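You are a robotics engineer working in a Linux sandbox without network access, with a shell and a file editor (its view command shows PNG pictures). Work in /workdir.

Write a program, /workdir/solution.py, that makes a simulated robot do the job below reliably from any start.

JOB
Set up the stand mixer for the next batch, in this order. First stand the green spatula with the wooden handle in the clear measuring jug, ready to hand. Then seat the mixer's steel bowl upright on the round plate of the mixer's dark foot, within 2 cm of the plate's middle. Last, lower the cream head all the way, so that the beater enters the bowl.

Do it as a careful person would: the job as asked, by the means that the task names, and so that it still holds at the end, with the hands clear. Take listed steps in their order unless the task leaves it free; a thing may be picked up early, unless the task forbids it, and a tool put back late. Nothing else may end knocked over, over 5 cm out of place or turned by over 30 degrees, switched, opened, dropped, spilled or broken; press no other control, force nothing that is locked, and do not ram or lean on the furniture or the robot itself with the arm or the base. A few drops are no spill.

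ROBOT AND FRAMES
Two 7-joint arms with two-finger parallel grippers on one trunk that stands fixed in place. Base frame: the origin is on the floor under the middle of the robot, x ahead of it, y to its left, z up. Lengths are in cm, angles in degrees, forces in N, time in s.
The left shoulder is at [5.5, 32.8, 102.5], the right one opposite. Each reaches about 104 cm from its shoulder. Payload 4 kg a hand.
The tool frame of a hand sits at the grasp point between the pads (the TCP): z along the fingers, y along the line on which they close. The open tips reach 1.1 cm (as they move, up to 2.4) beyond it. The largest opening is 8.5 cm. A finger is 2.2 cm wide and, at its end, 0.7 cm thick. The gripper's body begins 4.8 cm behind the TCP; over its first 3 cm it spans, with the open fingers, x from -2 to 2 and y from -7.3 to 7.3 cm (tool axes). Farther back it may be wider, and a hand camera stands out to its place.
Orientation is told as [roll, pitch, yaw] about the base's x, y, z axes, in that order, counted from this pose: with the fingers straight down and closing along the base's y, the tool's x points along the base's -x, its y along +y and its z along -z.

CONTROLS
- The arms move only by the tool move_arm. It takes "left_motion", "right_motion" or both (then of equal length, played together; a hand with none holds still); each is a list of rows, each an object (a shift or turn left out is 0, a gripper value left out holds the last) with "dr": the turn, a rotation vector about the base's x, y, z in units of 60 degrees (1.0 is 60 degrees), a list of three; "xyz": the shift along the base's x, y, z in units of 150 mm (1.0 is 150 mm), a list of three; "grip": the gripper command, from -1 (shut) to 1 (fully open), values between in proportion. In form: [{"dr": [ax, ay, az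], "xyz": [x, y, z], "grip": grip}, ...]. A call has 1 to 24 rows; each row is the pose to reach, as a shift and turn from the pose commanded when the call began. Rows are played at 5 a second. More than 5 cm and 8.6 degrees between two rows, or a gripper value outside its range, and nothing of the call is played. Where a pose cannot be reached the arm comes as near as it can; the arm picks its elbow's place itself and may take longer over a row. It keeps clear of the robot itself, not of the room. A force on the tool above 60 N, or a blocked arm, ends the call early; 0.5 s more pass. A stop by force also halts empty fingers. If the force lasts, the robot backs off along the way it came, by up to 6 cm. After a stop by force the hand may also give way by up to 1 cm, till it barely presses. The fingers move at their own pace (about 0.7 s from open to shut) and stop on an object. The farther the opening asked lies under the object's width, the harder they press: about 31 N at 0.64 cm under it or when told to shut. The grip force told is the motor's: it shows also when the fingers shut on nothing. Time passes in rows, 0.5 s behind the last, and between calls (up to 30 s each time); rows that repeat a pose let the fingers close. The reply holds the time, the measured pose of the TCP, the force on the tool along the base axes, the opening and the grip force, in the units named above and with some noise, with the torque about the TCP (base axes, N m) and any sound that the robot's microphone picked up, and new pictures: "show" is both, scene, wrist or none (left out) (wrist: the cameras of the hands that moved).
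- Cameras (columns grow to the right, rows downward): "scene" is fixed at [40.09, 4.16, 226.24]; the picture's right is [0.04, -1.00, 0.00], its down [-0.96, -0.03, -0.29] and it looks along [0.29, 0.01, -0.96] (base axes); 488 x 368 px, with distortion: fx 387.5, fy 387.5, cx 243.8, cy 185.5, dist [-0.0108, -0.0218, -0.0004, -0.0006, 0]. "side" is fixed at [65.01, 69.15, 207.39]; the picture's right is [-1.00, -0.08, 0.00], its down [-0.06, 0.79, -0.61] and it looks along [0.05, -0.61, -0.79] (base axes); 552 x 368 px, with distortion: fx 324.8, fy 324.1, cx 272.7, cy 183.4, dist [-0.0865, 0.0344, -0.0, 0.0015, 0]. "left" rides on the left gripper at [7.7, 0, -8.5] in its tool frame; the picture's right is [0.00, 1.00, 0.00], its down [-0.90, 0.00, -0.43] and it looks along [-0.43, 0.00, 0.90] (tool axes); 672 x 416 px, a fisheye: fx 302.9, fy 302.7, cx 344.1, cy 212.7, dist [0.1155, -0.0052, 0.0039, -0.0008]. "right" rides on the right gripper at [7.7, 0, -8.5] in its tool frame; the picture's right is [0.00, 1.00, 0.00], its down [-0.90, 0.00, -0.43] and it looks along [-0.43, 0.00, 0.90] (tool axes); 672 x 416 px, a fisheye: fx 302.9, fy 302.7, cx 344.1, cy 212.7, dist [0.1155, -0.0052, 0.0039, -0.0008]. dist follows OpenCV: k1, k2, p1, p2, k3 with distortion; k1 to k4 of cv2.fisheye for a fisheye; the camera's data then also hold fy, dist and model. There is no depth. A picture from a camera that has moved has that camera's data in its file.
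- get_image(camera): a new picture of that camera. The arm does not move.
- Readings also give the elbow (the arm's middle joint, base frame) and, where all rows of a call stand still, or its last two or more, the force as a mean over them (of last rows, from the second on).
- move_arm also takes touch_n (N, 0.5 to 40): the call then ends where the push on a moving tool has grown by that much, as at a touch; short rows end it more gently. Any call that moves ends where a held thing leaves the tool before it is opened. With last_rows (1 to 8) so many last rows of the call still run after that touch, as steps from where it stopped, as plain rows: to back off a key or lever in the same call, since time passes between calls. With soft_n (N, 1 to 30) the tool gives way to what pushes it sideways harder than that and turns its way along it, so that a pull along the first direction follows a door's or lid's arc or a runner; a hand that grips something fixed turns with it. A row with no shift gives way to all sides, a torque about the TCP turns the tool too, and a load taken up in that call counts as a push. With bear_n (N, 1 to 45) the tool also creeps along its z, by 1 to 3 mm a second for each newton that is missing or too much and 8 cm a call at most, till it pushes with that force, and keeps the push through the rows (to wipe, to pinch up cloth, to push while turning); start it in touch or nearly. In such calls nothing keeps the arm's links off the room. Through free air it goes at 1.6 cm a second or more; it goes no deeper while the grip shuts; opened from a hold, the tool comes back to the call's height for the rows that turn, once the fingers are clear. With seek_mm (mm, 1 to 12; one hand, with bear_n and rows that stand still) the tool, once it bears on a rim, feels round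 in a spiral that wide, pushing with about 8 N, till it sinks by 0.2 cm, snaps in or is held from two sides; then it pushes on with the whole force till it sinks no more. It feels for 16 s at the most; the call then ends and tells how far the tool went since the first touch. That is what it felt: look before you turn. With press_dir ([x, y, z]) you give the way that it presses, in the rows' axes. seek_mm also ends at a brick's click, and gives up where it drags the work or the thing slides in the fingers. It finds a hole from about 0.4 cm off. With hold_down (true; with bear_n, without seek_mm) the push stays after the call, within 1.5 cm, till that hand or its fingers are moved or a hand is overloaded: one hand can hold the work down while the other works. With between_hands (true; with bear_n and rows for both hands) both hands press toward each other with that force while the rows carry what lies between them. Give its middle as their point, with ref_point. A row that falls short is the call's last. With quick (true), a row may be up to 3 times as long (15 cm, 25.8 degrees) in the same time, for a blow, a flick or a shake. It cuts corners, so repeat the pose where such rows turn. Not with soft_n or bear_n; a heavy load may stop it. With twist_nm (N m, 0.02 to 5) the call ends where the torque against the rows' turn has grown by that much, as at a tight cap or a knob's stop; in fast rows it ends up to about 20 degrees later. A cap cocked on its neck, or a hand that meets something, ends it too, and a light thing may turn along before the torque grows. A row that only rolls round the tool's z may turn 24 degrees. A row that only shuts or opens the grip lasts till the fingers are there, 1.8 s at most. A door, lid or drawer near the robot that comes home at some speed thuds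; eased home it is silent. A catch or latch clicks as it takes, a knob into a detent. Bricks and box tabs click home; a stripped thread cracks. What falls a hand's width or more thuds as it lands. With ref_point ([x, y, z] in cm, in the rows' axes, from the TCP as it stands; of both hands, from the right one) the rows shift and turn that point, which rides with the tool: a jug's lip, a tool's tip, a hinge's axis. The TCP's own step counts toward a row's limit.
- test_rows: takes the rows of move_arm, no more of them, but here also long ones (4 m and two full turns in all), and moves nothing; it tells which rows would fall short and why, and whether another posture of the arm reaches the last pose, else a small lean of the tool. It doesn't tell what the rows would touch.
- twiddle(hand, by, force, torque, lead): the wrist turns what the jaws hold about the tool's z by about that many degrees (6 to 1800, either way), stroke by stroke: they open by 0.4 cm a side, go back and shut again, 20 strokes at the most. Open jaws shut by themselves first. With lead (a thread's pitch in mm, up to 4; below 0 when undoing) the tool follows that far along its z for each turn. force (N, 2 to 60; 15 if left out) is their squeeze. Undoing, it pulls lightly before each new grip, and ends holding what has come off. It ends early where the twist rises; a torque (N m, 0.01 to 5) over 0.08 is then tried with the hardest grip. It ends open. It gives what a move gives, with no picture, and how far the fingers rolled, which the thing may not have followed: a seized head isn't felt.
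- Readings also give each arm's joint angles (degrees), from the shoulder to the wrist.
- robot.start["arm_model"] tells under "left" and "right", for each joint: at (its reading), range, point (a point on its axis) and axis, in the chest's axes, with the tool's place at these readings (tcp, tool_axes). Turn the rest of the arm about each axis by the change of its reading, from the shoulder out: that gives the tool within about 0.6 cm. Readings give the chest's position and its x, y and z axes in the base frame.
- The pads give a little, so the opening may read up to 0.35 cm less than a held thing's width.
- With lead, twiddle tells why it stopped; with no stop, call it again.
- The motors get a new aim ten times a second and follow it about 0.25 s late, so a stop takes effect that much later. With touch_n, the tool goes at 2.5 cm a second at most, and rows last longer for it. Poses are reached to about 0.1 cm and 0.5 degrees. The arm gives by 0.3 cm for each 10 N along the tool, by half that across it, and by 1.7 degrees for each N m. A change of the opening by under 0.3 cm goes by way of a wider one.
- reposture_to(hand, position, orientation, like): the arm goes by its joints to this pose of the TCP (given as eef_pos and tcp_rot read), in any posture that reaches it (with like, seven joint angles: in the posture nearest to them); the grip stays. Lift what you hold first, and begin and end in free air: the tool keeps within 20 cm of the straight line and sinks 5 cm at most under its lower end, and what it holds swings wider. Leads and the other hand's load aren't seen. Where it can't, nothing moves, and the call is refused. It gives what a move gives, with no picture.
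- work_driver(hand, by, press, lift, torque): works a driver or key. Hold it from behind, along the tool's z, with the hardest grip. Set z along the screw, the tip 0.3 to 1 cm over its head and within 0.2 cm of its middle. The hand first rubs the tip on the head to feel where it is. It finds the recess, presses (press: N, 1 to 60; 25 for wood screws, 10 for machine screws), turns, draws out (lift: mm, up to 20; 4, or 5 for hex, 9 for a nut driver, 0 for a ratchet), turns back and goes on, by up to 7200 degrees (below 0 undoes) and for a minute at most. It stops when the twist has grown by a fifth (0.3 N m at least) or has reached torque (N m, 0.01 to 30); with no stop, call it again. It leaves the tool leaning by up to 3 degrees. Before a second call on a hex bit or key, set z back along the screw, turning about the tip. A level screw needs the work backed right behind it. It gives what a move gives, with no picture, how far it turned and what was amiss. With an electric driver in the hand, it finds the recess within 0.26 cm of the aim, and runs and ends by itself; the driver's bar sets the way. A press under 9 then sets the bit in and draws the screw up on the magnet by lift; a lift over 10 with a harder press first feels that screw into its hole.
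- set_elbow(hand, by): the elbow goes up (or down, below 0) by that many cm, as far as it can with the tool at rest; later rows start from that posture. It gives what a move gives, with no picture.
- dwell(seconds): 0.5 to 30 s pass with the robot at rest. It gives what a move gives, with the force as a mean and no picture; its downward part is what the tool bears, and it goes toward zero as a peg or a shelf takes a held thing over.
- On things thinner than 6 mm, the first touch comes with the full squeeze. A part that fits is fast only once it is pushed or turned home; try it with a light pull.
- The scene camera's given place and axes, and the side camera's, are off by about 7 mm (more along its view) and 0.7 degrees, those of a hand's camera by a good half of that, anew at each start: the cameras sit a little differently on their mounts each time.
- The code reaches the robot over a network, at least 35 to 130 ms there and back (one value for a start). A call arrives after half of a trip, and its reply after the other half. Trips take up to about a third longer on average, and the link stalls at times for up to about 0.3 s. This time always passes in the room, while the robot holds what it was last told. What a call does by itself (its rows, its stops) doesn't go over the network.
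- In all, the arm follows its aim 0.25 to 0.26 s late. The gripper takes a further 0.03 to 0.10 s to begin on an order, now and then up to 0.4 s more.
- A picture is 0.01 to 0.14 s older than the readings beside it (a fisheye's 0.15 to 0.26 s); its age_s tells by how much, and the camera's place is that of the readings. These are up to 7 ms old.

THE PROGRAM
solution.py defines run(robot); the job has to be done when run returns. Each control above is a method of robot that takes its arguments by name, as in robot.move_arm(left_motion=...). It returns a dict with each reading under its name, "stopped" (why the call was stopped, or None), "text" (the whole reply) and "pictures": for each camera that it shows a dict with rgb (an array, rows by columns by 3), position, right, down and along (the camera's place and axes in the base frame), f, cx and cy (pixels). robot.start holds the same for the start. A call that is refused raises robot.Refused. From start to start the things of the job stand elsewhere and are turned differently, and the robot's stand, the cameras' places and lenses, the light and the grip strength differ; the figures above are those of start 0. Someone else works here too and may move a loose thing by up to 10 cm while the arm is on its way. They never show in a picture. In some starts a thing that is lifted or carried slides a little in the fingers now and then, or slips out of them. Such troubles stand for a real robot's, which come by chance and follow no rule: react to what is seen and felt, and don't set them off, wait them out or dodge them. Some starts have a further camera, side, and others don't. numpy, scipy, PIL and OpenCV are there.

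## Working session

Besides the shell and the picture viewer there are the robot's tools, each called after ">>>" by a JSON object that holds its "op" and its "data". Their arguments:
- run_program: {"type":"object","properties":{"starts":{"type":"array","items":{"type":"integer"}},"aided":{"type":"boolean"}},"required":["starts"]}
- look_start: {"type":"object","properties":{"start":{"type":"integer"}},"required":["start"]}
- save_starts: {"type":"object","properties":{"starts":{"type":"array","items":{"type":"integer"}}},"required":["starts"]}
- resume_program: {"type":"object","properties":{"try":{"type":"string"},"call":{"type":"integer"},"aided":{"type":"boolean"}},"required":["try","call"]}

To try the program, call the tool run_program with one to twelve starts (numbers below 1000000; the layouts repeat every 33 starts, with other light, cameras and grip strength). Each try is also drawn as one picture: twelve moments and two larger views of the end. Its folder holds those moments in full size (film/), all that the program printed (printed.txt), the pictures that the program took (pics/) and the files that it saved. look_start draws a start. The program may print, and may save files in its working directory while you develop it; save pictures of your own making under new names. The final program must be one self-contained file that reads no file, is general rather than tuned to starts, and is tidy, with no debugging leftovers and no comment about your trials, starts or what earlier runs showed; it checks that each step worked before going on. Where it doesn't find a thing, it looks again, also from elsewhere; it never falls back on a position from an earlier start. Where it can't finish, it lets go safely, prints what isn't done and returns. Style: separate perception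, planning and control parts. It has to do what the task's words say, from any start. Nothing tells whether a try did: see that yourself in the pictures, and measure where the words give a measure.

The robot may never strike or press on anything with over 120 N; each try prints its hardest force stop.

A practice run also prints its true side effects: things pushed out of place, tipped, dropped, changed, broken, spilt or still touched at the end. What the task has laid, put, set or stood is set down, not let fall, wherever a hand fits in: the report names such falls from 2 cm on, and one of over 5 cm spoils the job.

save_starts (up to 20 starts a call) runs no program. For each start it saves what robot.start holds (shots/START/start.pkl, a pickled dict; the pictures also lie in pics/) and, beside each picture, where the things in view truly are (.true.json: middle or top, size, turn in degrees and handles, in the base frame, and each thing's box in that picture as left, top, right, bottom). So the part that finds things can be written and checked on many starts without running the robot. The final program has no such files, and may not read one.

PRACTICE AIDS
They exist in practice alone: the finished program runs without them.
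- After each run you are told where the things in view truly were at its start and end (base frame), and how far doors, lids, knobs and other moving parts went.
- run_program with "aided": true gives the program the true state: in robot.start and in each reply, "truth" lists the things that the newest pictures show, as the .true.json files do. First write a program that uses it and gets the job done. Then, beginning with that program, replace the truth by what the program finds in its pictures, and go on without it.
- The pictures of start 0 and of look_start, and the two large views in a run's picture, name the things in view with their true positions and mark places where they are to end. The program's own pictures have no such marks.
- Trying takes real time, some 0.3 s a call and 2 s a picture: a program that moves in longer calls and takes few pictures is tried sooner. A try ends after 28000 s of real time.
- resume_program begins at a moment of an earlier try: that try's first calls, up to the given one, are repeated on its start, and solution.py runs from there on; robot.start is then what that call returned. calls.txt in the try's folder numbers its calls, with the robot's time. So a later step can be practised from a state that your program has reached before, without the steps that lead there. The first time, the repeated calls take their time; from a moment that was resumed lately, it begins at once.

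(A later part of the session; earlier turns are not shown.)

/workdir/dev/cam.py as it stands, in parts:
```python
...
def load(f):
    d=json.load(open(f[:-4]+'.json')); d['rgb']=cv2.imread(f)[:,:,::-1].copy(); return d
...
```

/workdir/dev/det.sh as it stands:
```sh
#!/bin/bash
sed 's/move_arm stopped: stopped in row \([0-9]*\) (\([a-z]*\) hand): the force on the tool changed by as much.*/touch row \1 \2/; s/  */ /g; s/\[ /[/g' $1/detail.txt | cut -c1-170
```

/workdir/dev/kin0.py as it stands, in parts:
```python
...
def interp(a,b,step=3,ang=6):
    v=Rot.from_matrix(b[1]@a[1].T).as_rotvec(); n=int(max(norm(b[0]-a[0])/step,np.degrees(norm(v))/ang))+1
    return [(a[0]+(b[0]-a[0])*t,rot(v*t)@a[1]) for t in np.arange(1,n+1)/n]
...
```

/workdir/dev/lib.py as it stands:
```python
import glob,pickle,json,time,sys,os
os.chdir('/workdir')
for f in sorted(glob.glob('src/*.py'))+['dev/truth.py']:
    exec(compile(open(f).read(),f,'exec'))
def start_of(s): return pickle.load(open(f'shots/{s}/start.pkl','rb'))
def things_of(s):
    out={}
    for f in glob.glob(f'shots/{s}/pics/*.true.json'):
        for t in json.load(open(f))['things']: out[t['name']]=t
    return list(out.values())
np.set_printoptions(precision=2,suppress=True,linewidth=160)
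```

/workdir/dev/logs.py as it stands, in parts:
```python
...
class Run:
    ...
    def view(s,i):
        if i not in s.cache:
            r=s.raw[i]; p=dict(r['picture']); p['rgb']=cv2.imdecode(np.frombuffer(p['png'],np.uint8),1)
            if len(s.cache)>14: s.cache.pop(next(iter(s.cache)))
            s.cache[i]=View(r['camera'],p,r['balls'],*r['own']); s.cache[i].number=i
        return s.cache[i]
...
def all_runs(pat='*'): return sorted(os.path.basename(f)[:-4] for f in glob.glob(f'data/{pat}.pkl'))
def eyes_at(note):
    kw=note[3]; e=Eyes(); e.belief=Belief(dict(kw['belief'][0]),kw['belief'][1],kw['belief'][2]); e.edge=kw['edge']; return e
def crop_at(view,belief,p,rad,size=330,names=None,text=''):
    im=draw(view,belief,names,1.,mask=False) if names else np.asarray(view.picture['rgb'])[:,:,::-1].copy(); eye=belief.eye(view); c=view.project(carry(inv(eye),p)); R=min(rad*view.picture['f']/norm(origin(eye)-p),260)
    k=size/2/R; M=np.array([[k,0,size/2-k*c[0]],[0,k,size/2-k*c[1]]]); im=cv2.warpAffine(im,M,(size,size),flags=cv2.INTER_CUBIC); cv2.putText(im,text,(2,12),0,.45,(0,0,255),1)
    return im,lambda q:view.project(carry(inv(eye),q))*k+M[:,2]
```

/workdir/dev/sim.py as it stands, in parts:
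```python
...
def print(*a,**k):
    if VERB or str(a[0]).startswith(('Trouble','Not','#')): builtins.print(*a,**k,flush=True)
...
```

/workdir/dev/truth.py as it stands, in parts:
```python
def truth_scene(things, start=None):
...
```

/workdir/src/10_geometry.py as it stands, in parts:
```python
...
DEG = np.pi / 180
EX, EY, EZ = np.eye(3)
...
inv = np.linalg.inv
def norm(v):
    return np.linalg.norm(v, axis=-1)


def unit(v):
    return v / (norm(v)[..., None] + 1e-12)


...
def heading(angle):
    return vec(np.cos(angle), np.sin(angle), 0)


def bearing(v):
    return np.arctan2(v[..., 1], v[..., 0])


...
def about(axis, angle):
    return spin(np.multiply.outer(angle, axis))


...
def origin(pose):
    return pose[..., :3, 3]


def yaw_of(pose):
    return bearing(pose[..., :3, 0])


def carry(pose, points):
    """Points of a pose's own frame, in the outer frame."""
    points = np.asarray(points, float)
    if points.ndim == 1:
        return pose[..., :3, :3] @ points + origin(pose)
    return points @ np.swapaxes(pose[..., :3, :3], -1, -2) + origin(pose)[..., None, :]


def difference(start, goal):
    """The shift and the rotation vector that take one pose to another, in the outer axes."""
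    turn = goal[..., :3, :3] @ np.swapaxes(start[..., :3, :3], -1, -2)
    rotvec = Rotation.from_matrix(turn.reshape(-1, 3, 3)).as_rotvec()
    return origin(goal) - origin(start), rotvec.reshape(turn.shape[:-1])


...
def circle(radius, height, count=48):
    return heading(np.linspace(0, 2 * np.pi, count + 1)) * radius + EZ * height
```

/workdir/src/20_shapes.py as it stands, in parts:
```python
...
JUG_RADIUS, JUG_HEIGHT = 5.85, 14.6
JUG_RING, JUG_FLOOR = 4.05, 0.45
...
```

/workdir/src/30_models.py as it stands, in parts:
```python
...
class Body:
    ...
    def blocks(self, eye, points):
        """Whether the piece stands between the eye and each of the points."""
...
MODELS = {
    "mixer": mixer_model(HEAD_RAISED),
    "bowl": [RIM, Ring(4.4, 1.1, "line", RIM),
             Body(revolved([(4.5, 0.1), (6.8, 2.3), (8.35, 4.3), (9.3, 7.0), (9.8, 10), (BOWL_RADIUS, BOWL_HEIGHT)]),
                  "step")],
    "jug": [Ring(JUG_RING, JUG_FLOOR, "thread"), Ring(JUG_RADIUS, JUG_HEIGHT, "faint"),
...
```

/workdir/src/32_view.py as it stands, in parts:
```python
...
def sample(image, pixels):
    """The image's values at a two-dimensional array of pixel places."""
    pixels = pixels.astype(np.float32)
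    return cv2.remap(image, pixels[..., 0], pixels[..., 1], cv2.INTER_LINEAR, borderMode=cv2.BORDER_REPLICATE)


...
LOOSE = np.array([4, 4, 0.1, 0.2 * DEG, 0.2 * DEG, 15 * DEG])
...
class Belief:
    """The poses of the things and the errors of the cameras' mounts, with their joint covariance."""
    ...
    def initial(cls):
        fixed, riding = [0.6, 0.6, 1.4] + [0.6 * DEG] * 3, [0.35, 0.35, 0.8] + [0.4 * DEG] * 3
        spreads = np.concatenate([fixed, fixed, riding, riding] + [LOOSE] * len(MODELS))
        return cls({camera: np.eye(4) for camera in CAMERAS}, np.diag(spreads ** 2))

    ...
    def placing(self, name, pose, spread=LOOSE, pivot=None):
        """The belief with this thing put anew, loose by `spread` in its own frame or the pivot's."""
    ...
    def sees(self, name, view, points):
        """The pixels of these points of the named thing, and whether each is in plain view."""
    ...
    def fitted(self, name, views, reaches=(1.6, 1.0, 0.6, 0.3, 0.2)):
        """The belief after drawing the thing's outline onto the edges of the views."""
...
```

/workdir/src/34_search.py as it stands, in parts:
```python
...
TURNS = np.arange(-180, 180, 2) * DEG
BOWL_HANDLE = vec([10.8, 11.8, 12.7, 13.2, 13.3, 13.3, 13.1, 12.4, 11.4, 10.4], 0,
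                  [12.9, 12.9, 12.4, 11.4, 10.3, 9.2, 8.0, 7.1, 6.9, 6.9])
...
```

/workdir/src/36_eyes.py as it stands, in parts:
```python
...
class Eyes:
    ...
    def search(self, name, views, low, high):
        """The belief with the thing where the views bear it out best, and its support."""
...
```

View /workdir/dev/t.png

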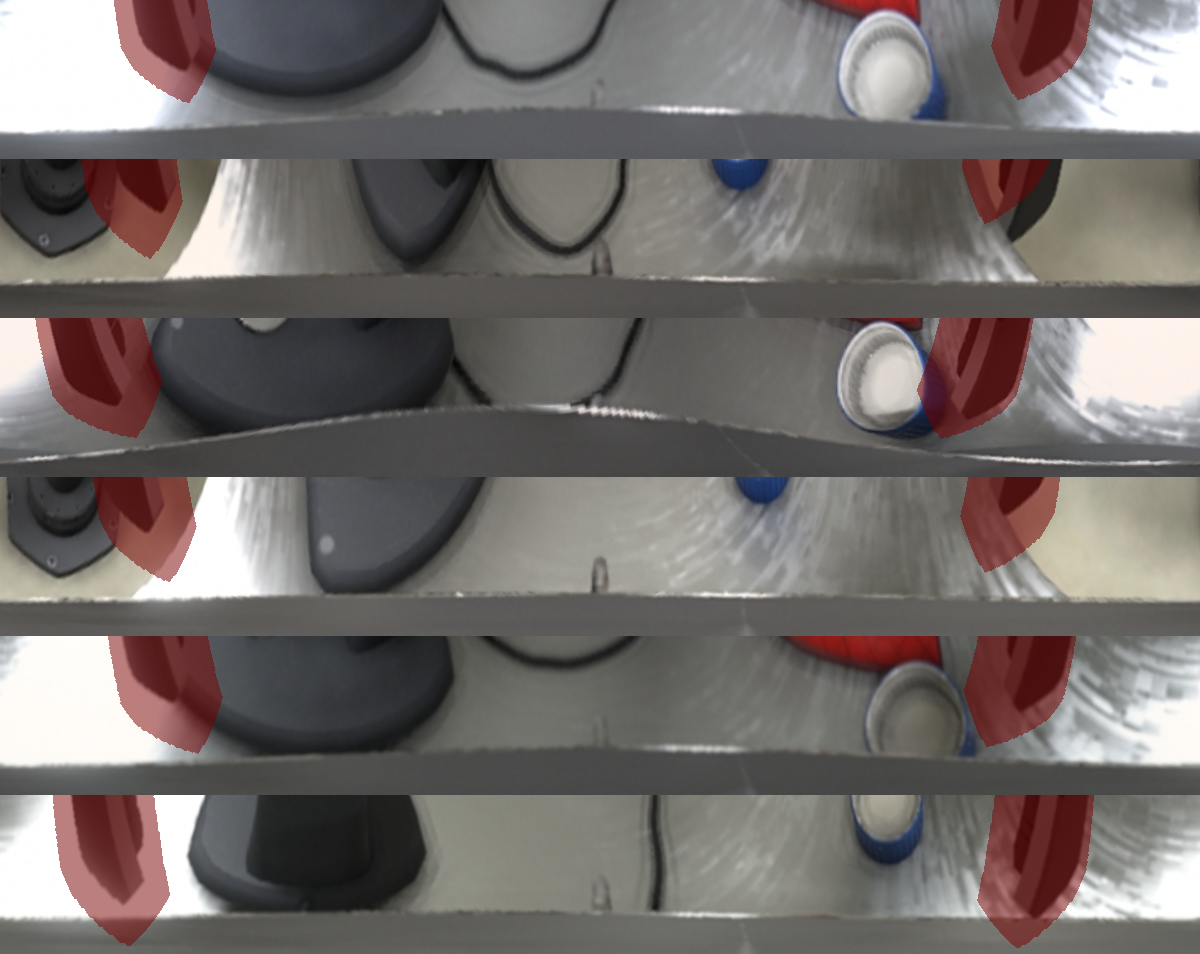

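```bash
cd /workdir; cat dev/replay.py | head -60; python3 - <<'EOF'
exec(open('/workdir/dev/logs.py').read())
r=Run('011_start9')
for n in r.notes: print(n[0],n[1],[r.raw[i]['camera'] for i in n[1]], list(n[3]))
EOF
```

```text
# replay old (truth-driven) logs through the real Eyes.  replay.py pattern [side]
exec(open('/workdir/dev/logs.py').read())
def err(e,sc,n):
    a,b=getattr(e.scene(),n),getattr(sc,n)
    if a is None or b is None: return 'none'
    d=origin(a)-origin(b)
    if n=='bowl': d=carry(a,vec(1.85,0,7.5))-carry(b,vec(1.85,0,7.5))
    ang=np.arccos(np.clip(a[:3,0]@b[:3,0],-1,1))/DEG if n!='jug' else 0
    return f'err {d} {ang:.1f}deg'+(' <<<<<<' if norm(d)>1.2 or (ang>6 and n!='bowl') else '')
for name in all_runs(sys.argv[1]):
    r=Run(name); e=Eyes(); print('=====',name); held=None
    for what,vs,tr,kw in r.notes:
        views=[r.view(i) for i in vs if r.raw[i]['camera'] not in sys.argv[2:]]; sc=truth_scene(list(tr.values())); w=what.split(); t=time.time(); out=''
        if w[0] in('find','track'):
            if held==w[1]: e.put(held,e.belief.poses[held]); held=None
            ok=getattr(e,w[0])(w[1],views); out=f'{ok} s{e.last:.2f} {err(e,sc,w[1])}'+('' if ok else ' <<<<<< FAIL')
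            if w[1]=='bowl' and w[0]=='find' and len(vs)>2 and vs[0]<6: e.see_bowl_handle(views)
        elif what=='map_room': e.map_room(views)
        elif what=='jug_places': out=str([round(apart(p,origin(sc.jug)),1) for p in e.jug_places(views)]).replace('np.float64','')
        elif what=='jug_near': ok=e.track('jug',views,kw['place']); out=f'{ok} s{e.last:.2f} {err(e,sc,"jug")}'
        elif w[0]=='in_hand':
            held=w[1]; e.put(held,kw['pose']); p=e.in_hand(held,kw['pose'],kw['tool'],views); out=f'{p is not None} s{e.last:.2f} {err(e,sc,held)}'
            if p is not None: d=difference(kw['pose'],p); out+=f' turn {d[1]/DEG}'
        elif what=='spatula_in_jug':
            held=None; e.put('spatula',kw['pose']); ok=e.track('spatula',views); out=f'{ok} s{e.last:.2f} {err(e,sc,"spatula")} stands {stands_in(e.scene().spatula,e.scene().jug)}'
        elif what=='see_head': e.see_head(views); out=f'{e.belief.head_angle/DEG:.1f} true {sc.head_angle/DEG:.1f} s{e.last:.2f}'
        print(f'{what:16s}{str(vs[0]):4s}{len(views)}v {time.time()-t:4.1f}s',out,flush=True)
focus [0, 1, 2, 3] ['scene', 'right', 'left', 'side'] []
find mixer [4, 5, 6, 7] ['left', 'right', 'scene', 'side'] []
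find bowl [4, 5, 6, 7] ['left', 'right', 'scene', 'side'] []
find spatula [4, 5, 6, 7] ['left', 'right', 'scene', 'side'] []
map_room [4, 5, 6, 7] ['left', 'right', 'scene', 'side'] []
jug_places [4, 5, 6, 7] ['left', 'right', 'scene', 'side'] []
jug_near [8, 9, 10] ['right', 'scene', 'side'] ['place']
track spatula [11] ['right'] []
track spatula [12] ['right'] []
in_hand spatula [13] ['right'] ['pose', 'tool']
track jug [14, 15, 16] ['left', 'scene', 'side'] []
in_hand spatula [17, 18, 19, 20] ['left', 'right', 'scene', 'side'] ['pose', 'tool']
track jug [17, 18, 19, 20] ['left', 'right', 'scene', 'side'] []
in_hand spatula [21, 22, 23, 24] ['left', 'right', 'scene', 'side'] ['pose', 'tool']
track jug [21, 22, 23, 24] ['left', 'right', 'scene', 'side'] []
spatula_in_jug [25, 26, 27, 28] ['left', 'right', 'scene', 'side'] ['pose']
find mixer [29, 30, 31, 32] ['left', 'right', 'scene', 'side'] []
find bowl [29, 30, 31, 32] ['left', 'right', 'scene', 'side'] []
track bowl [33] ['right'] []
track bowl [34] ['right'] []
in_hand bowl [35] ['right'] ['pose', 'tool']
in_hand bowl [36, 37, 38, 39] ['left', 'right', 'scene', 'side'] ['pose', 'tool']
track mixer [36, 37, 38, 39] ['left', 'right', 'scene', 'side'] []
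in_hand bowl [40, 41, 42, 43] ['left', 'right', 'scene', 'side'] ['pose', 'tool']
track mixer [40, 41, 42, 43] ['left', 'right', 'scene', 'side'] []
in_hand bowl [44, 45, 46, 47] ['left', 'right', 'scene', 'side'] ['pose', 'tool']
track mixer [44, 45, 46, 47] ['left', 'right', 'scene', 'side'] []
track bowl [48, 49, 50, 51] ['left', 'right', 'scene', 'side'] []
find mixer [52, 53, 54, 55] ['left', 'right', 'scene', 'side'] []
see_head [52, 53, 54, 55] ['left', 'right', 'scene', 'side'] []
track mixer [56, 57, 58, 59] ['left', 'right', 'scene', 'side'] []
track bowl [56, 57, 58, 59] ['left', 'right', 'scene', 'side'] []
track mixer [60, 61, 62, 63] ['left', 'right', 'scene', 'side'] []
track bowl [60, 61, 62, 63] ['left', 'right', 'scene', 'side'] []
see_head [64, 65, 66, 67] ['left', 'right', 'scene', 'side'] []
see_head [68, 69, 70, 71] ['left', 'right', 'scene', 'side'] []
```

```bash
cd /workdir; cat > dev/h6.py <<'EOF'
# cache beliefs for handle tests
exec(open('/workdir/dev/logs.py').read())
out=[]
for name in all_runs('*'):
    r=Run(name); b=Belief.initial(); k=0
    for what,vs,tr,kw in r.notes:
        if what in('find bowl','track bowl'):
            sc=truth_scene(list(tr.values()))
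            if sc.bowl is None or sc.mixer is None: continue
            views=[r.view(i) for i in vs]
            b=b.placing('mixer',sc.mixer,LOOSE/20).placing('bowl',sc.bowl,LOOSE*[.05,.05,1,1,1,.001])
            if len(vs)>1: b=b.fitted('mixer',views,(.6,.3))
            b=b.fitted('bowl',views,(.6,.3))
            out.append((name,what,vs,b.poses,yaw_of(sc.bowl),origin(sc.bowl)))
pickle.dump(out,open('dev/handle_set.pkl','wb')); print(len(out))
EOF
time OMP_NUM_THREADS=1 python3 dev/h6.py
```

```text
273
real	0m35.650s
user	0m34.418s
sys	0m0.888s
```

```bash
cd /workdir; cat > dev/h7.py <<'EOF'
exec(open('/workdir/dev/logs.py').read())
def handle_votes(belief, views):
    bowl, votes = belief.poses["bowl"], 0
    for view in views:
        eye = carry(inv(bowl), origin(belief.eye(view)))
        scale = view.picture["f"] / norm(eye - EZ*10)
        dy, dx = (ndimage.gaussian_filter(view.light, 0.7, order) for order in ((1, 0), (0, 1)))
        floor = FL*cv2.GaussianBlur(dx * dx + dy * dy, (0, 0), max(3,1.5 * scale)) + EPS ** 2
        def evidence(curve):
            local = carry(about(EZ, TURNS), curve)
            pixels, seen = belief.sees("bowl", view, carry(bowl, local))
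            seen[seen] = ~MODELS["bowl"][-1].blocks(eye, local[seen] - 0.8 * heading(bearing(local[seen])))
            along = np.gradient(pixels, axis=1)
            across = unit(along)[..., ::-1] * [-1, 1]
            sides = []
            for side in (-1, 1):
                best=-9
                for w in (.3,.5):
                    at = pixels + side * across * max(1, w * scale)
                    slope = np.stack([sample(dx, at), sample(dy, at)], -1)
                    over, beside = ((slope * unit(v)).sum(-1) ** 2 for v in (across, along))
                    best=np.maximum(best,(over - beside) / (over + beside + sample(floor, at)))
                sides.append(best)
            return ((np.minimum(*sides)*MN+np.mean(sides,0)*(1-MN) - B0) * seen * norm(along)).sum(1) / np.sqrt(scale)/10
        on, off = evidence(H), np.maximum(evidence(H[:NT] + EX * 4), 0)
        votes = votes + ndimage.maximum_filter1d(on - off, 3, mode="wrap")
    return votes
t=np.linspace(0,len(BOWL_HANDLE)-1,24); H=np.stack([np.interp(t,np.arange(len(BOWL_HANDLE)),c) for c in BOWL_HANDLE.T],1)
FL,EPS,B0,MN,NT=1.,.004,.1,.5,12
for a in sys.argv[2:]: exec(a)
S=pickle.load(open('dev/handle_set.pkl','rb')); last=None; res=[]
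for name,what,vs,poses,yaw,o in S:
    if not re.search(sys.argv[1],name): continue
    if name!=last: r=Run(name); last=name
    b=Belief(poses,None); per=[handle_votes(b,[r.view(i)]) for i in vs]; tot=sum(per); k=np.abs(TURNS)<8*DEG; far=np.abs(TURNS)>20*DEG
    res.append((tot[k].max(),tot[far].max(),o[2]>92,len(vs)))
    if V: print(name,what,vs[0],'yaw %.0f z%.0f'%(yaw/DEG,o[2]),'true %.2f false %.2f @%.0f'%(tot[k].max(),tot[far].max(),TURNS[far][tot[far].argmax()]/DEG),' '.join('%s %.2f/%.2f'%(r.raw[i]['camera'][:2],p[k].max(),p[far].max()) for i,p in zip(vs,per)))
res=np.array(res,float)
for lab,m in (('worktop multi',(res[:,2]==0)&(res[:,3]>1)),('worktop single',(res[:,2]==0)&(res[:,3]==1)),('plate',res[:,2]==1)):
    x=res[m]; print(lab,len(x),'wins %.2f'%(x[:,0]>x[:,1]).mean(),'true',np.percentile(x[:,0],[10,50,90]).round(2),'false',np.percentile(x[:,1],[50,90,100]).round(2),'worst',(x[:,1]-x[:,0]).max().round(2))
EOF
sed -i '1a import re; V=0' dev/h7.py; time OMP_NUM_THREADS=1 python3 dev/h7.py 013 V=1
```

```text
013_start0 find bowl 4 yaw 0 z90 true 0.11 false 0.04 @66 le 0.00/0.08 ri 0.09/0.08 sc 0.11/0.00
013_start0 find bowl 33 yaw 0 z90 true 0.11 false 0.03 @66 le 0.00/0.08 ri 0.08/0.07 sc 0.11/0.01
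013_start0 track bowl 36 yaw 0 z90 true 0.06 false 0.18 @70 le -0.05/0.18 ri 0.08/0.04 sc 0.12/0.01
013_start0 track bowl 39 yaw 0 z90 true 0.02 false 0.09 @-106 le 0.02/0.09
013_start0 track bowl 40 yaw 0 z90 true 0.00 false 0.07 @-106 le 0.00/0.07
013_start0 track bowl 48 yaw -66 z94 true 0.01 false 0.00 @-180 le 0.01/0.00
013_start0 find bowl 49 yaw -66 z94 true 0.97 false 0.16 @60 le 0.00/0.08 ri 0.84/0.11 sc 0.12/0.16
013_start0 track bowl 55 yaw -66 z94 true 0.99 false 0.07 @60 le 0.33/0.05 ri 0.55/0.08 sc 0.11/0.13
013_start0 track bowl 58 yaw -66 z94 true 1.08 false 0.08 @60 le 0.31/0.06 ri 0.65/0.10 sc 0.12/0.13
013_start12 find bowl 4 yaw 0 z90 true 0.41 false -0.01 @-78 le 0.00/0.12 ri 0.20/0.08 sc 0.21/-0.01
013_start12 find bowl 44 yaw 0 z90 true 0.29 false 0.12 @-162 le 0.00/0.21 ri 0.07/0.12 sc 0.22/0.01
013_start12 track bowl 47 yaw 0 z90 true 0.62 false 0.12 @94 le 0.29/0.09 ri 0.10/0.09 sc 0.23/0.09
013_start12 track bowl 50 yaw 0 z90 true 0.00 false 0.15 @102 le 0.00/0.15
013_start12 track bowl 51 yaw 0 z90 true 0.00 false 0.08 @102 le 0.00/0.08
013_start12 track bowl 59 yaw 4 z94 true 0.00 false 0.06 @58 le 0.00/0.06
013_start12 find bowl 60 yaw 4 z94 true 0.00 false 0.05 @22 le 0.00/0.05 ri 0.00/0.02 sc 0.00/0.09
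013_start12 track bowl 66 yaw 4 z94 true -0.00 false 0.06 @22 le 0.00/0.06 ri -0.00/0.01 sc 0.00/0.05
013_start12 track bowl 69 yaw 4 z94 true -0.01 false 0.06 @22 le 0.00/0.06 ri -0.01/0.00 sc 0.00/0.04
013_start16 find bowl 4 yaw 0 z90 true 0.29 false -0.06 @28 le 0.00/0.03 ri 0.06/0.15 sc 0.29/0.18
013_start16 find bowl 71 yaw 0 z90 true 0.29 false 0.07 @-162 le 0.00/0.05 ri 0.11/0.16 sc 0.29/0.18
013_start16 track bowl 74 yaw 0 z90 true 0.27 false 0.19 @102 le 0.01/0.05 ri 0.08/0.03 sc 0.27/0.20
013_start16 track bowl 77 yaw 0 z90 true 0.01 false 0.19 @-116 le 0.01/0.19
013_start16 track bowl 78 yaw 0 z90 true 0.00 false 0.20 @-116 le 0.00/0.20
013_start16 find bowl 86 yaw -48 z94 true 0.50 false 0.06 @22 le 0.00/0.07 ri 0.49/0.06 sc 0.01/0.05
013_start16 track bowl 92 yaw -48 z94 true 0.39 false 0.06 @-124 le 0.00/0.07 ri 0.41/0.05 sc 0.01/0.15
013_start16 track bowl 95 yaw -48 z94 true 0.37 false 0.07 @-124 le 0.00/0.07 ri 0.35/0.00 sc 0.01/0.17
013_start18 find bowl 4 yaw 0 z90 true 0.27 false 0.22 @94 le 0.00/0.03 ri 0.07/0.03 sc 0.20/0.28
013_start18 find bowl 30 yaw 0 z90 true 0.32 false 0.37 @94 le 0.00/0.11 ri 0.11/0.03 sc 0.21/0.29
013_start18 track bowl 33 yaw 0 z90 true 0.80 false 0.54 @98 le 0.56/0.39 ri 0.05/0.01 sc 0.19/0.20
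013_start18 track bowl 36 yaw 0 z90 true 0.06 false 0.20 @-102 le 0.06/0.20
013_start18 track bowl 37 yaw 0 z90 true 0.05 false 0.26 @-102 le 0.05/0.26
013_start18 track bowl 45 yaw -60 z94 true 0.00 false 0.00 @22 le 0.00/0.00
013_start18 find bowl 46 yaw -60 z94 true 0.86 false 0.31 @80 le 0.00/0.35 ri 0.61/0.10 sc 0.25/0.31
013_start18 track bowl 52 yaw -60 z94 true 0.56 false 0.30 @84 le 0.00/0.34 ri 0.28/0.02 sc 0.27/0.31
013_start18 track bowl 55 yaw -60 z94 true 0.59 false 0.30 @84 le 0.00/0.32 ri 0.32/0.02 sc 0.27/0.31
013_start18 track bowl 67 yaw -60 z94 true 0.52 false 0.29 @84 le 0.00/0.34 ri 0.32/0.01 sc 0.20/0.30
013_start18 track bowl 70 yaw -60 z94 true 0.49 false 0.29 @84 le 0.00/0.33 ri 0.30/0.01 sc 0.19/0.31
013_start18 track bowl 82 yaw -60 z94 true 0.54 false 0.29 @96 le 0.00/0.35 ri 0.52/0.05 sc 0.02/0.28
013_start18 track bowl 85 yaw -60 z94 true 0.60 false 0.29 @96 le 0.00/0.34 ri 0.60/0.05 sc 0.04/0.29
013_start3 find bowl 4 yaw 0 z90 true -0.01 false -0.04 @22 le 0.00/0.05 ri 0.00/0.04 sc -0.01/-0.03
013_start3 find bowl 30 yaw 0 z90 true 0.03 false -0.04 @22 le 0.00/0.08 ri 0.00/0.05 sc 0.03/-0.03
013_start3 track bowl 33 yaw 0 z90 true 0.03 false 0.20 @78 le 0.01/0.24 ri 0.00/0.04 sc 0.02/0.00
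013_start3 track bowl 36 yaw 0 z90 true -0.08 false 0.00 @-180 le -0.08/0.00
013_start3 track bowl 37 yaw 0 z90 true -0.02 false 0.00 @26 le -0.02/0.00
013_start3 track bowl 38 yaw 0 z90 true 0.09 false 0.05 @-46 le 0.09/0.05
013_start3 track bowl 46 yaw -69 z94 true 0.16 false 0.00 @132 le 0.16/0.00
013_start3 find bowl 47 yaw -69 z94 true 0.58 false 0.05 @104 le 0.00/0.13 ri 0.64/0.02 sc -0.05/-0.01
013_start3 track bowl 53 yaw -69 z94 true 0.06 false 0.01 @104 le 0.00/0.12 ri 0.11/0.06 sc -0.05/0.01
013_start3 track bowl 56 yaw -69 z94 true -0.03 false -0.00 @104 le 0.00/0.11 ri 0.05/0.06 sc -0.05/0.01
013_start7 find bowl 4 yaw 0 z90 true 0.21 false 0.14 @-38 le 0.00/0.14 ri 0.01/0.15 sc 0.20/0.10
013_start7 find bowl 30 yaw 0 z90 true 0.20 false 0.09 @-40 le 0.00/0.03 ri 0.00/0.05 sc 0.20/0.10
013_start7 track bowl 33 yaw 0 z90 true 0.51 false 0.11 @118 le 0.28/0.08 ri 0.00/0.01 sc 0.23/0.19
013_start7 track bowl 36 yaw 0 z90 true 0.00 false 0.19 @-156 le 0.00/0.19
013_start7 track bowl 37 yaw 0 z90 true 0.00 false 0.17 @-156 le 0.00/0.17
013_start7 find bowl 39 yaw 0 z90 true 0.23 false 0.12 @114 le 0.00/0.16 ri 0.00/0.11 sc 0.23/0.16
013_start7 track bowl 42 yaw 0 z90 true 0.53 false 0.30 @118 le 0.29/0.11 ri 0.00/0.05 sc 0.23/0.16
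013_start7 track bowl 45 yaw 0 z90 true 0.00 false 0.37 @-154 le 0.00/0.37
013_start7 track bowl 46 yaw 0 z90 true 0.00 false 0.33 @-154 le 0.00/0.33
013_start7 track bowl 57 yaw 13 z94 true 0.00 false 0.01 @46 le 0.00/0.01
013_start7 find bowl 58 yaw 13 z94 true 0.40 false 0.11 @100 le 0.00/0.16 ri 0.00/0.23 sc 0.40/0.08
013_start7 track bowl 64 yaw 13 z94 true 0.39 false 0.19 @-146 le 0.00/0.22 ri -0.03/0.01 sc 0.45/0.16
013_start7 track bowl 67 yaw 13 z94 true 0.37 false 0.15 @100 le 0.00/0.23 ri -0.03/0.00 sc 0.43/0.13
worktop multi 20 wins 0.85 true [0.03 0.27 0.54] false [0.12 0.31 0.54] worst 0.17
worktop single 15 wins 0.07 true [-0.01  0.    0.05] false [0.17 0.3  0.37] worst 0.37
plate 27 wins 0.74 true [-0.    0.39  0.9 ] false [0.07 0.29 0.31] worst 0.07
real	0m9.016s
user	0m8.789s
sys	0m0.220s
```

```bash
cd /workdir; time OMP_NUM_THREADS=1 python3 dev/h7.py . ; python3 - <<'EOF'
import pickle,numpy as np
S=pickle.load(open('/workdir/dev/handle_set.pkl','rb')); seen={}
for name,what,vs,poses,yaw,o in S:
    if name not in seen: seen[name]=round(np.degrees(yaw),1)
print(seen)
EOF
for p in "FL=.5" "FL=2." "MN=1." "MN=0." "EPS=.002" "EPS=.008" "B0=.2" ; do echo $p; OMP_NUM_THREADS=1 python3 dev/h7.py '01[13]' $p & [ $(jobs -r | wc -l) -ge 2 ] && wait -n; wait; done; echo base;  OMP_NUM_THREADS=1 python3 dev/h7.py '01[13]'
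```

```text
worktop multi 78 wins 0.82 true [0.   0.28 0.56] false [0.02 0.19 0.54] worst 0.24
worktop single 55 wins 0.07 true [0.   0.   0.04] false [0.06 0.21 0.37] worst 0.37
plate 140 wins 0.73 true [0.   0.55 1.07] false [0.07 0.44 0.75] worst 0.74
{'008_start0': np.float64(0.0), '009_start1': np.float64(0.0), '009_start2': np.float64(0.0), '009_start3': np.float64(0.0), '009_start4': np.float64(0.0), '009_start5': np.float64(0.0), '009_start6': np.float64(0.0), '010_start10': np.float64(-45.0), '010_start11': np.float64(0.0), '010_start12': np.float64(0.0), '010_start13': np.float64(0.0), '010_start14': np.float64(0.0), '010_start7': np.float64(0.0), '010_start8': np.float64(0.0), '010_start9': np.float64(0.0), '011_start10': np.float64(-45.0), '011_start14': np.float64(0.0), '011_start15': np.float64(0.0), '011_start16': np.float64(0.0), '011_start17': np.float64(0.0), '011_start18': np.float64(-1.0), '011_start19': np.float64(0.0), '011_start20': np.float64(0.0), '011_start21': np.float64(0.0), '011_start22': np.float64(0.0), '011_start8': np.float64(0.0), '011_start9': np.float64(0.0), '013_start0': np.float64(0.0), '013_start12': np.float64(0.0), '013_start16': np.float64(0.0), '013_start18': np.float64(0.0), '013_start3': np.float64(0.0), '013_start7': np.float64(0.0)}
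FL=.5
worktop multi 45 wins 0.80 true [0.07 0.38 0.77] false [0.11 0.3  0.7 ] worst 0.26
worktop single 41 wins 0.00 true [0.   0.   0.05] false [0.17 0.38 0.55] worst 0.55
plate 113 wins 0.69 true [0.   0.66 1.48] false [0.15 0.6  0.97] worst 0.94
FL=2.
worktop multi 45 wins 0.80 true [-0.04  0.13  0.33] false [-0.01  0.14  0.36] worst 0.23
worktop single 41 wins 0.15 true [-0.    0.    0.03] false [0.02 0.12 0.19] worst 0.19
plate 113 wins 0.73 true [0.   0.32 0.71] false [0.03 0.28 0.5 ] worst 0.51
MN=1.
worktop multi 45 wins 0.71 true [-0.12  0.13  0.42] false [-0.04  0.16  0.48] worst 0.34
worktop single 41 wins 0.05 true [-0.01  0.    0.  ] false [0.   0.15 0.21] worst 0.21
plate 113 wins 0.70 true [-0.    0.35  0.84] false [0.03 0.33 0.64] worst 0.75
MN=0.
worktop multi 45 wins 0.80 true [0.13 0.37 0.71] false [0.15 0.3  0.61] worst 0.21
worktop single 41 wins 0.07 true [0.  0.  0.1] false [0.16 0.35 0.53] worst 0.53
plate 113 wins 0.69 true [0.   0.65 1.41] false [0.19 0.57 0.86] worst 0.74
EPS=.002
worktop multi 45 wins 0.80 true [0.03 0.25 0.55] false [0.03 0.22 0.54] worst 0.24
worktop single 41 wins 0.07 true [0.   0.   0.04] false [0.07 0.21 0.38] worst 0.38
plate 113 wins 0.71 true [0.   0.5  1.09] false [0.07 0.45 0.75] worst 0.74
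EPS=.008
worktop multi 45 wins 0.80 true [0.03 0.25 0.55] false [0.02 0.22 0.53] worst 0.24
worktop single 41 wins 0.07 true [0.   0.   0.04] false [0.07 0.21 0.37] worst 0.37
plate 113 wins 0.71 true [0.   0.5  1.09] false [0.07 0.45 0.75] worst 0.74
B0=.2
worktop multi 45 wins 0.80 true [-0.2   0.09  0.33] false [-0.08  0.12  0.4 ] worst 0.39
worktop single 41 wins 0.20 true [-0.01  0.    0.01] false [0.   0.07 0.1 ] worst 0.18
plate 113 wins 0.71 true [-0.01  0.31  0.69] false [0.02 0.25 0.48] worst 0.59
base
worktop multi 45 wins 0.80 true [0.03 0.25 0.55] false [0.02 0.22 0.54] worst 0.24
worktop single 41 wins 0.07 true [0.   0.   0.04] false [0.07 0.21 0.37] worst 0.37
plate 113 wins 0.71 true [0.   0.5  1.09] false [0.07 0.45 0.75] worst 0.74
real	0m41.624s
user	0m40.891s
sys	0m0.649s
```

```bash
cd /workdir; for s in 0 3 7 12 18; do echo "--- $s"; dev/det.sh runs/013_start$s | grep -i "jug\|tip\|Trouble"; done
```

```text
--- 0
 jug_places v4+3 s0.00 3.1s [[80.3 -25.76] [86.98 53.05] [84.47 -61.25] [84.65 -43.16]] 
 track jug v7+3 True s0.27 0.5s [79.53 -26.21 90.06] yaw 11 tilt 0 err [-0.37 -0.31 0.06] 0.0deg
 track jug v10+3 True s0.25 0.5s [79.59 -26.18 90.06] yaw 12 tilt 0 err [-0.31 -0.28 0.06] 0.0deg
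 track jug v16+3 True s0.29 0.2s [79.66 -25.91 90.01] yaw 12 tilt 0 err [-0.24 -0.01 0.01] 0.0deg
 track jug v19+3 True s0.22 0.2s [79.48 -25.34 89.94] yaw 11 tilt 0 err [-0.42 0.56 -0.06] 0.0deg
 track jug v22+3 True s0.27 0.3s [79.77 -25.21 89.94] yaw 11 tilt 0 err [-0.13 0.69 -0.06] 0.0deg
 track jug v25+3 True s0.24 0.2s [80.01 -25.41 89.95] yaw 12 tilt 0 err [0.11 0.49 -0.05] 0.0deg
 tip True [-0.1 -0.18 0.23]
 track jug v28+2 True s0.17 0.1s [79.82 -25.59 89.95] yaw 12 tilt 0 err [-0.08 0.31 -0.05] 0.0deg
 track jug v30+3 True s0.21 0.3s [79.88 -25.69 89.94] yaw 12 tilt 0 err [0.08 0.11 -0.06] 0.0deg
Done: the spatula stands in the jug, the bowl is on the plate and the head is down.
--- 3
 jug_places v4+3 s0.00 3.2s [[76.65 -30.8 ] [77.66 -65.96] [78.79 -48.1 ] [103.32 -48.13]] 
 track jug v7+3 True s0.27 0.5s [76.55 -30.82 90.05] yaw -11 tilt 0 err [-0.25 -0.02 0.05] 0.0deg
 track jug v10+3 True s0.26 0.5s [76.62 -30.71 90.07] yaw -12 tilt 0 err [-0.18 0.09 0.07] 0.0deg
 track jug v16+3 True s0.26 0.3s [76.94 -30.94 90.07] yaw -11 tilt 0 err [0.14 -0.14 0.07] 0.0deg
 track jug v19+3 True s0.28 0.5s [77.13 -31.29 90.03] yaw -11 tilt 0 err [0.33 -0.49 0.03] 0.0deg
 track jug v22+3 True s0.22 0.4s [77.23 -31.51 90.01] yaw -11 tilt 0 err [0.43 -0.71 0.01] 0.0deg
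 tip True [-0. -0.16 0.32]
 track jug v25+2 True s0.24 0.3s [77.15 -31.35 90.01] yaw -11 tilt 0 err [0.35 -0.55 0.01] 0.0deg
 track jug v27+3 True s0.21 0.6s [77.14 -31.11 90.01] yaw -12 tilt 0 err [0.44 -0.31 0.01] 0.0deg
Done: the spatula stands in the jug, the bowl is on the plate and the head is down.
--- 7
 jug_places v4+3 s0.00 3.2s [[57.45 -27.54] [73.3 -38.02] [73.21 -56.8 ] [74.5 57.52]] 
 track jug v7+3 True s0.24 0.4s [57.09 -27.35 90.09] yaw 9 tilt 0 err [-0.41 0.35 0.09] 0.0deg
 track jug v10+3 True s0.25 0.4s [57.01 -27.17 90.03] yaw 10 tilt 0 err [-0.49 0.53 0.03] 0.0deg
 track jug v16+3 True s0.38 0.5s [57.1 -27.43 90.03] yaw 7 tilt 0 err [-0.4 0.27 0.03] 0.0deg
 track jug v19+3 True s0.33 0.5s [57.45 -27.42 90. ] yaw 9 tilt 0 err [-0.05 0.28 -0. ] 0.0deg
 track jug v22+3 True s0.33 0.3s [57.65 -27.45 90. ] yaw 9 tilt 0 err [0.15 0.25 -0. ] 0.0deg
 tip True [-0.05 -0.04 0.02]
 track jug v25+2 True s0.27 0.3s [57.48 -27.53 90. ] yaw 9 tilt 0 err [-0.02 0.17 0. ] 0.0deg
 track jug v27+3 True s0.22 0.3s [57.38 -27.51 90.01] yaw 9 tilt 0 err [-0.02 0.19 0.01] 0.0deg
Trouble: the bowl can't be brought to the plate with this grip.
Done: the spatula stands in the jug, the bowl is on the plate and the head is down.
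--- 12
 jug_places v4+3 s0.00 3.0s [[71.47 -34.5 ] [86.07 47.53] [86.13 24.46] [85.92 35.56]] 
 track jug v7+3 True s0.27 0.6s [71.02 -34.34 90.06] yaw 4 tilt 0 err [-0.58 -0.04 0.06] 0.0deg
 track jug v10+3 True s0.24 0.5s [71.09 -34.39 90.03] yaw 6 tilt 0 err [-0.51 -0.09 0.03] 0.0deg
 track jug v16+3 True s0.20 0.3s [71.4 -34.14 90.05] yaw 6 tilt 0 err [-0.2 0.16 0.05] 0.0deg
 track jug v19+3 True s0.17 0.2s [71.77 -33.69 90.04] yaw 7 tilt 0 err [0.17 0.61 0.04] 0.0deg
 track jug v22+3 True s0.19 0.3s [71.87 -33.15 90.05] yaw 6 tilt 0 err [0.27 1.15 0.05] 0.0deg
 track jug v25+3 True s0.20 0.2s [71.91 -33.08 90.06] yaw 6 tilt 0 err [0.31 1.22 0.06] 0.0deg <<<<<<
 tip False [0.05 -0.01 -1.25]
 track jug v28+2 True s0.21 0.2s [71.67 -33.29 90.06] yaw 6 tilt 0 err [0.07 1.01 0.06] 0.0deg
Trouble: the blade didn't come to rest on the jug's floor.
 track jug v30+3 True s0.26 0.2s [71.8 -33.21 90.05] yaw 6 tilt 0 err [0.2 1.09 0.05] 0.0deg
 track jug v33+3 True s0.24 0.2s [71.84 -33.21 90.05] yaw 7 tilt 0 err [0.24 1.09 0.05] 0.0deg
 track jug v36+3 True s0.29 0.2s [71.84 -33.11 90.05] yaw 7 tilt 0 err [0.24 1.19 0.05] 0.0deg <<<<<<
 tip True [0.01 -0.01 -0.09]
 track jug v39+2 True s0.20 0.1s [71.59 -33.27 90.05] yaw 7 tilt 0 err [-0.01 1.03 0.05] 0.0deg
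 track jug v41+3 True s0.25 0.6s [71.6 -33.8 90.04] yaw 7 tilt 0 err [0.1 0.4 0.04] 0.0deg
Done: the spatula stands in the jug, the bowl is on the plate and the head is down.
--- 18
 jug_places v4+3 s0.00 2.5s [[94.4 -25.42] [84.06 -65.97] [83.6 -47.74] [84.51 47.58]] 
 track jug v7+3 True s0.25 0.2s [94.21 -25.46 90.07] yaw 6 tilt 0 err [-0.29 0.24 0.07] 0.0deg
 track jug v10+3 True s0.26 0.5s [94.28 -25.43 90.04] yaw 6 tilt 0 err [-0.22 0.27 0.04] 0.0deg
 track jug v16+3 True s0.29 0.3s [94.33 -25.63 90.04] yaw 6 tilt 0 err [-0.17 0.07 0.04] 0.0deg
 track jug v19+3 True s0.26 0.4s [94.56 -25.65 90.04] yaw 7 tilt 0 err [0.06 0.05 0.04] 0.0deg
 track jug v22+3 True s0.20 0.4s [94.46 -25.5 90.04] yaw 7 tilt 0 err [-0.04 0.2 0.04] 0.0deg
 tip True [-0.05 -0.08 0.23]
 track jug v25+2 True s0.27 0.2s [94.42 -25.4 90.05] yaw 7 tilt 0 err [-0.08 0.3 0.05] 0.0deg
 track jug v27+3 True s0.20 0.4s [94.49 -25.51 90.05] yaw 8 tilt 0 err [0.09 0.19 0.05] 0.0deg
Trouble: the head isn't all the way down.
Trouble: the head isn't all the way down.
Done: the spatula stands in the jug, the bowl is on the plate and the head is down.
```

```bash
cd /workdir; dev/det.sh runs/013_start12 | sed -n 16,40p; cat > dev/j4.py <<'EOF'
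exec(open('/workdir/dev/logs.py').read())
r=Run(sys.argv[1]); rows=[]
for first in map(int,sys.argv[2].split(',')):
    i=[k for k,n in enumerate(r.notes) if n[0]=='track jug' and n[1][0]==first][0]; n=r.notes[i]; e=eyes_at(r.notes[i+1]); views=[r.view(k) for k in n[1]]; sc=truth_scene(list(n[2].values())); row=[]
    print(first,{c:(origin(e.belief.poses[c]).round(2),(difference(np.eye(4),e.belief.poses[c])[1]/DEG).round(2)) for c in('left','right','scene')})
    for v in views:
        im,f=crop_at(v,e.belief,carry(sc.jug,EZ*7),14,size=400,text=f'{v.number} {v.camera}')
        for pose,col in((e.belief.poses['jug'],(0,0,255)),(sc.jug,(0,255,0))):
            for q in f(carry(pose,np.vstack([circle(JUG_RING,JUG_FLOOR,24),circle(JUG_RADIUS,JUG_HEIGHT,24)]))): cv2.circle(im,tuple(q.astype(int).tolist()),1,col,-1)
        row.append(im)
    rows.append(np.hstack(row))
cv2.imwrite('dev/t.png',np.vstack(rows))
EOF
OMP_NUM_THREADS=1 python3 dev/j4.py 013_start12 16,22,36
```

```text
 track jug v16+3 True s0.20 0.3s [71.4 -34.14 90.05] yaw 6 tilt 0 err [-0.2 0.16 0.05] 0.0deg
 in_hand spatula v19+3 s0.52 0.6s [71.13 -33.73 121.88] yaw 100 tilt 89 err [0.13 -0.03 0.18] 0.0deg
 track jug v19+3 True s0.17 0.2s [71.77 -33.69 90.04] yaw 7 tilt 0 err [0.17 0.61 0.04] 0.0deg
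 home 1.33 [0.26 0.83 -0.01] [-0.59 -0.09 -1.21]
 in_hand spatula v22+3 s0.55 0.7s [71.42 -32.93 121.77] yaw 71 tilt 90 err [0.12 -0.03 0.07] 0.0deg
 track jug v22+3 True s0.19 0.3s [71.87 -33.15 90.05] yaw 6 tilt 0 err [0.27 1.15 0.05] 0.0deg
 home 1.45 [0.13 0.58 0.11] [-0.54 0.2 -1.67]
 in_hand spatula v25+3 s0.55 0.5s [71.47 -32.58 121.78] yaw -113 tilt 90 err [0.17 -0.08 -0.02] 0.0deg
 track jug v25+3 True s0.20 0.2s [71.91 -33.08 90.06] yaw 6 tilt 0 err [0.31 1.22 0.06] 0.0deg <<<<<<
 home 1.43 [0.08 0.2 0.13] [0.19 -0.09 -1.3 ]
 tip False [0.05 -0.01 -1.25]
 track jug v28+2 True s0.21 0.2s [71.67 -33.29 90.06] yaw 6 tilt 0 err [0.07 1.01 0.06] 0.0deg
Trouble: the blade didn't come to rest on the jug's floor.
== stand_spatula call 65 t=112 cpu=24
 track jug v30+3 True s0.26 0.2s [71.8 -33.21 90.05] yaw 6 tilt 0 err [0.2 1.09 0.05] 0.0deg
 in_hand spatula v33+3 s0.54 0.7s [71.39 -32.32 123.05] yaw 136 tilt 89 shifted [-0.08 0.23 1.22] err [0.09 -0.02 0.05] 0.0deg
 track jug v33+3 True s0.24 0.2s [71.84 -33.21 90.05] yaw 7 tilt 0 err [0.24 1.09 0.05] 0.0deg
 home 1.73 [0.04 -0.11 -1.18] [-0.6 -0.6 -1.52]
 in_hand spatula v36+3 s0.53 0.5s [71.45 -32.48 121.84] yaw -2 tilt 90 err [0.15 -0.08 0.04] 0.0deg
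 track jug v36+3 True s0.29 0.2s [71.84 -33.11 90.05] yaw 7 tilt 0 err [0.24 1.19 0.05] 0.0deg <<<<<<
 home 1.67 [0.06 0.08 0.07] [0.01 0.23 -1.29]
 [79] touch row 7 right
 tip True [0.01 -0.01 -0.09]
 track jug v39+2 True s0.20 0.1s [71.59 -33.27 90.05] yaw 7 tilt 0 err [-0.01 1.03 0.05] 0.0deg
 [82] touch row 2 right
16 {'left': (array([-1.02,  0.16, -1.14]), array([-0.52,  0.15, -0.01])), 'right': (array([-0.21, -0.44, -0.74]), array([-0.02, -0.27, -0.15])), 'scene': (array([ 0.33,  0.18, -0.39]), array([-0.67, -0.01,  0.26]))}
22 {'left': (array([-1.07,  0.12, -1.29]), array([-0.64,  0.13, -0.2 ])), 'right': (array([-0.09, -0.36, -0.68]), array([ 0.1 , -0.37, -0.3 ])), 'scene': (array([-0.05, -0.16, -0.49]), array([-0.83,  0.09,  0.05]))}
36 {'left': (array([-1.16,  0.13, -1.39]), array([-0.74,  0.2 , -0.24])), 'right': (array([-0.11, -0.19, -0.6 ]), array([ 0.28, -0.35, -0.33])), 'scene': (array([ 0.01, -0.29, -0.59]), array([-0.88,  0.02,  0.05]))}
```

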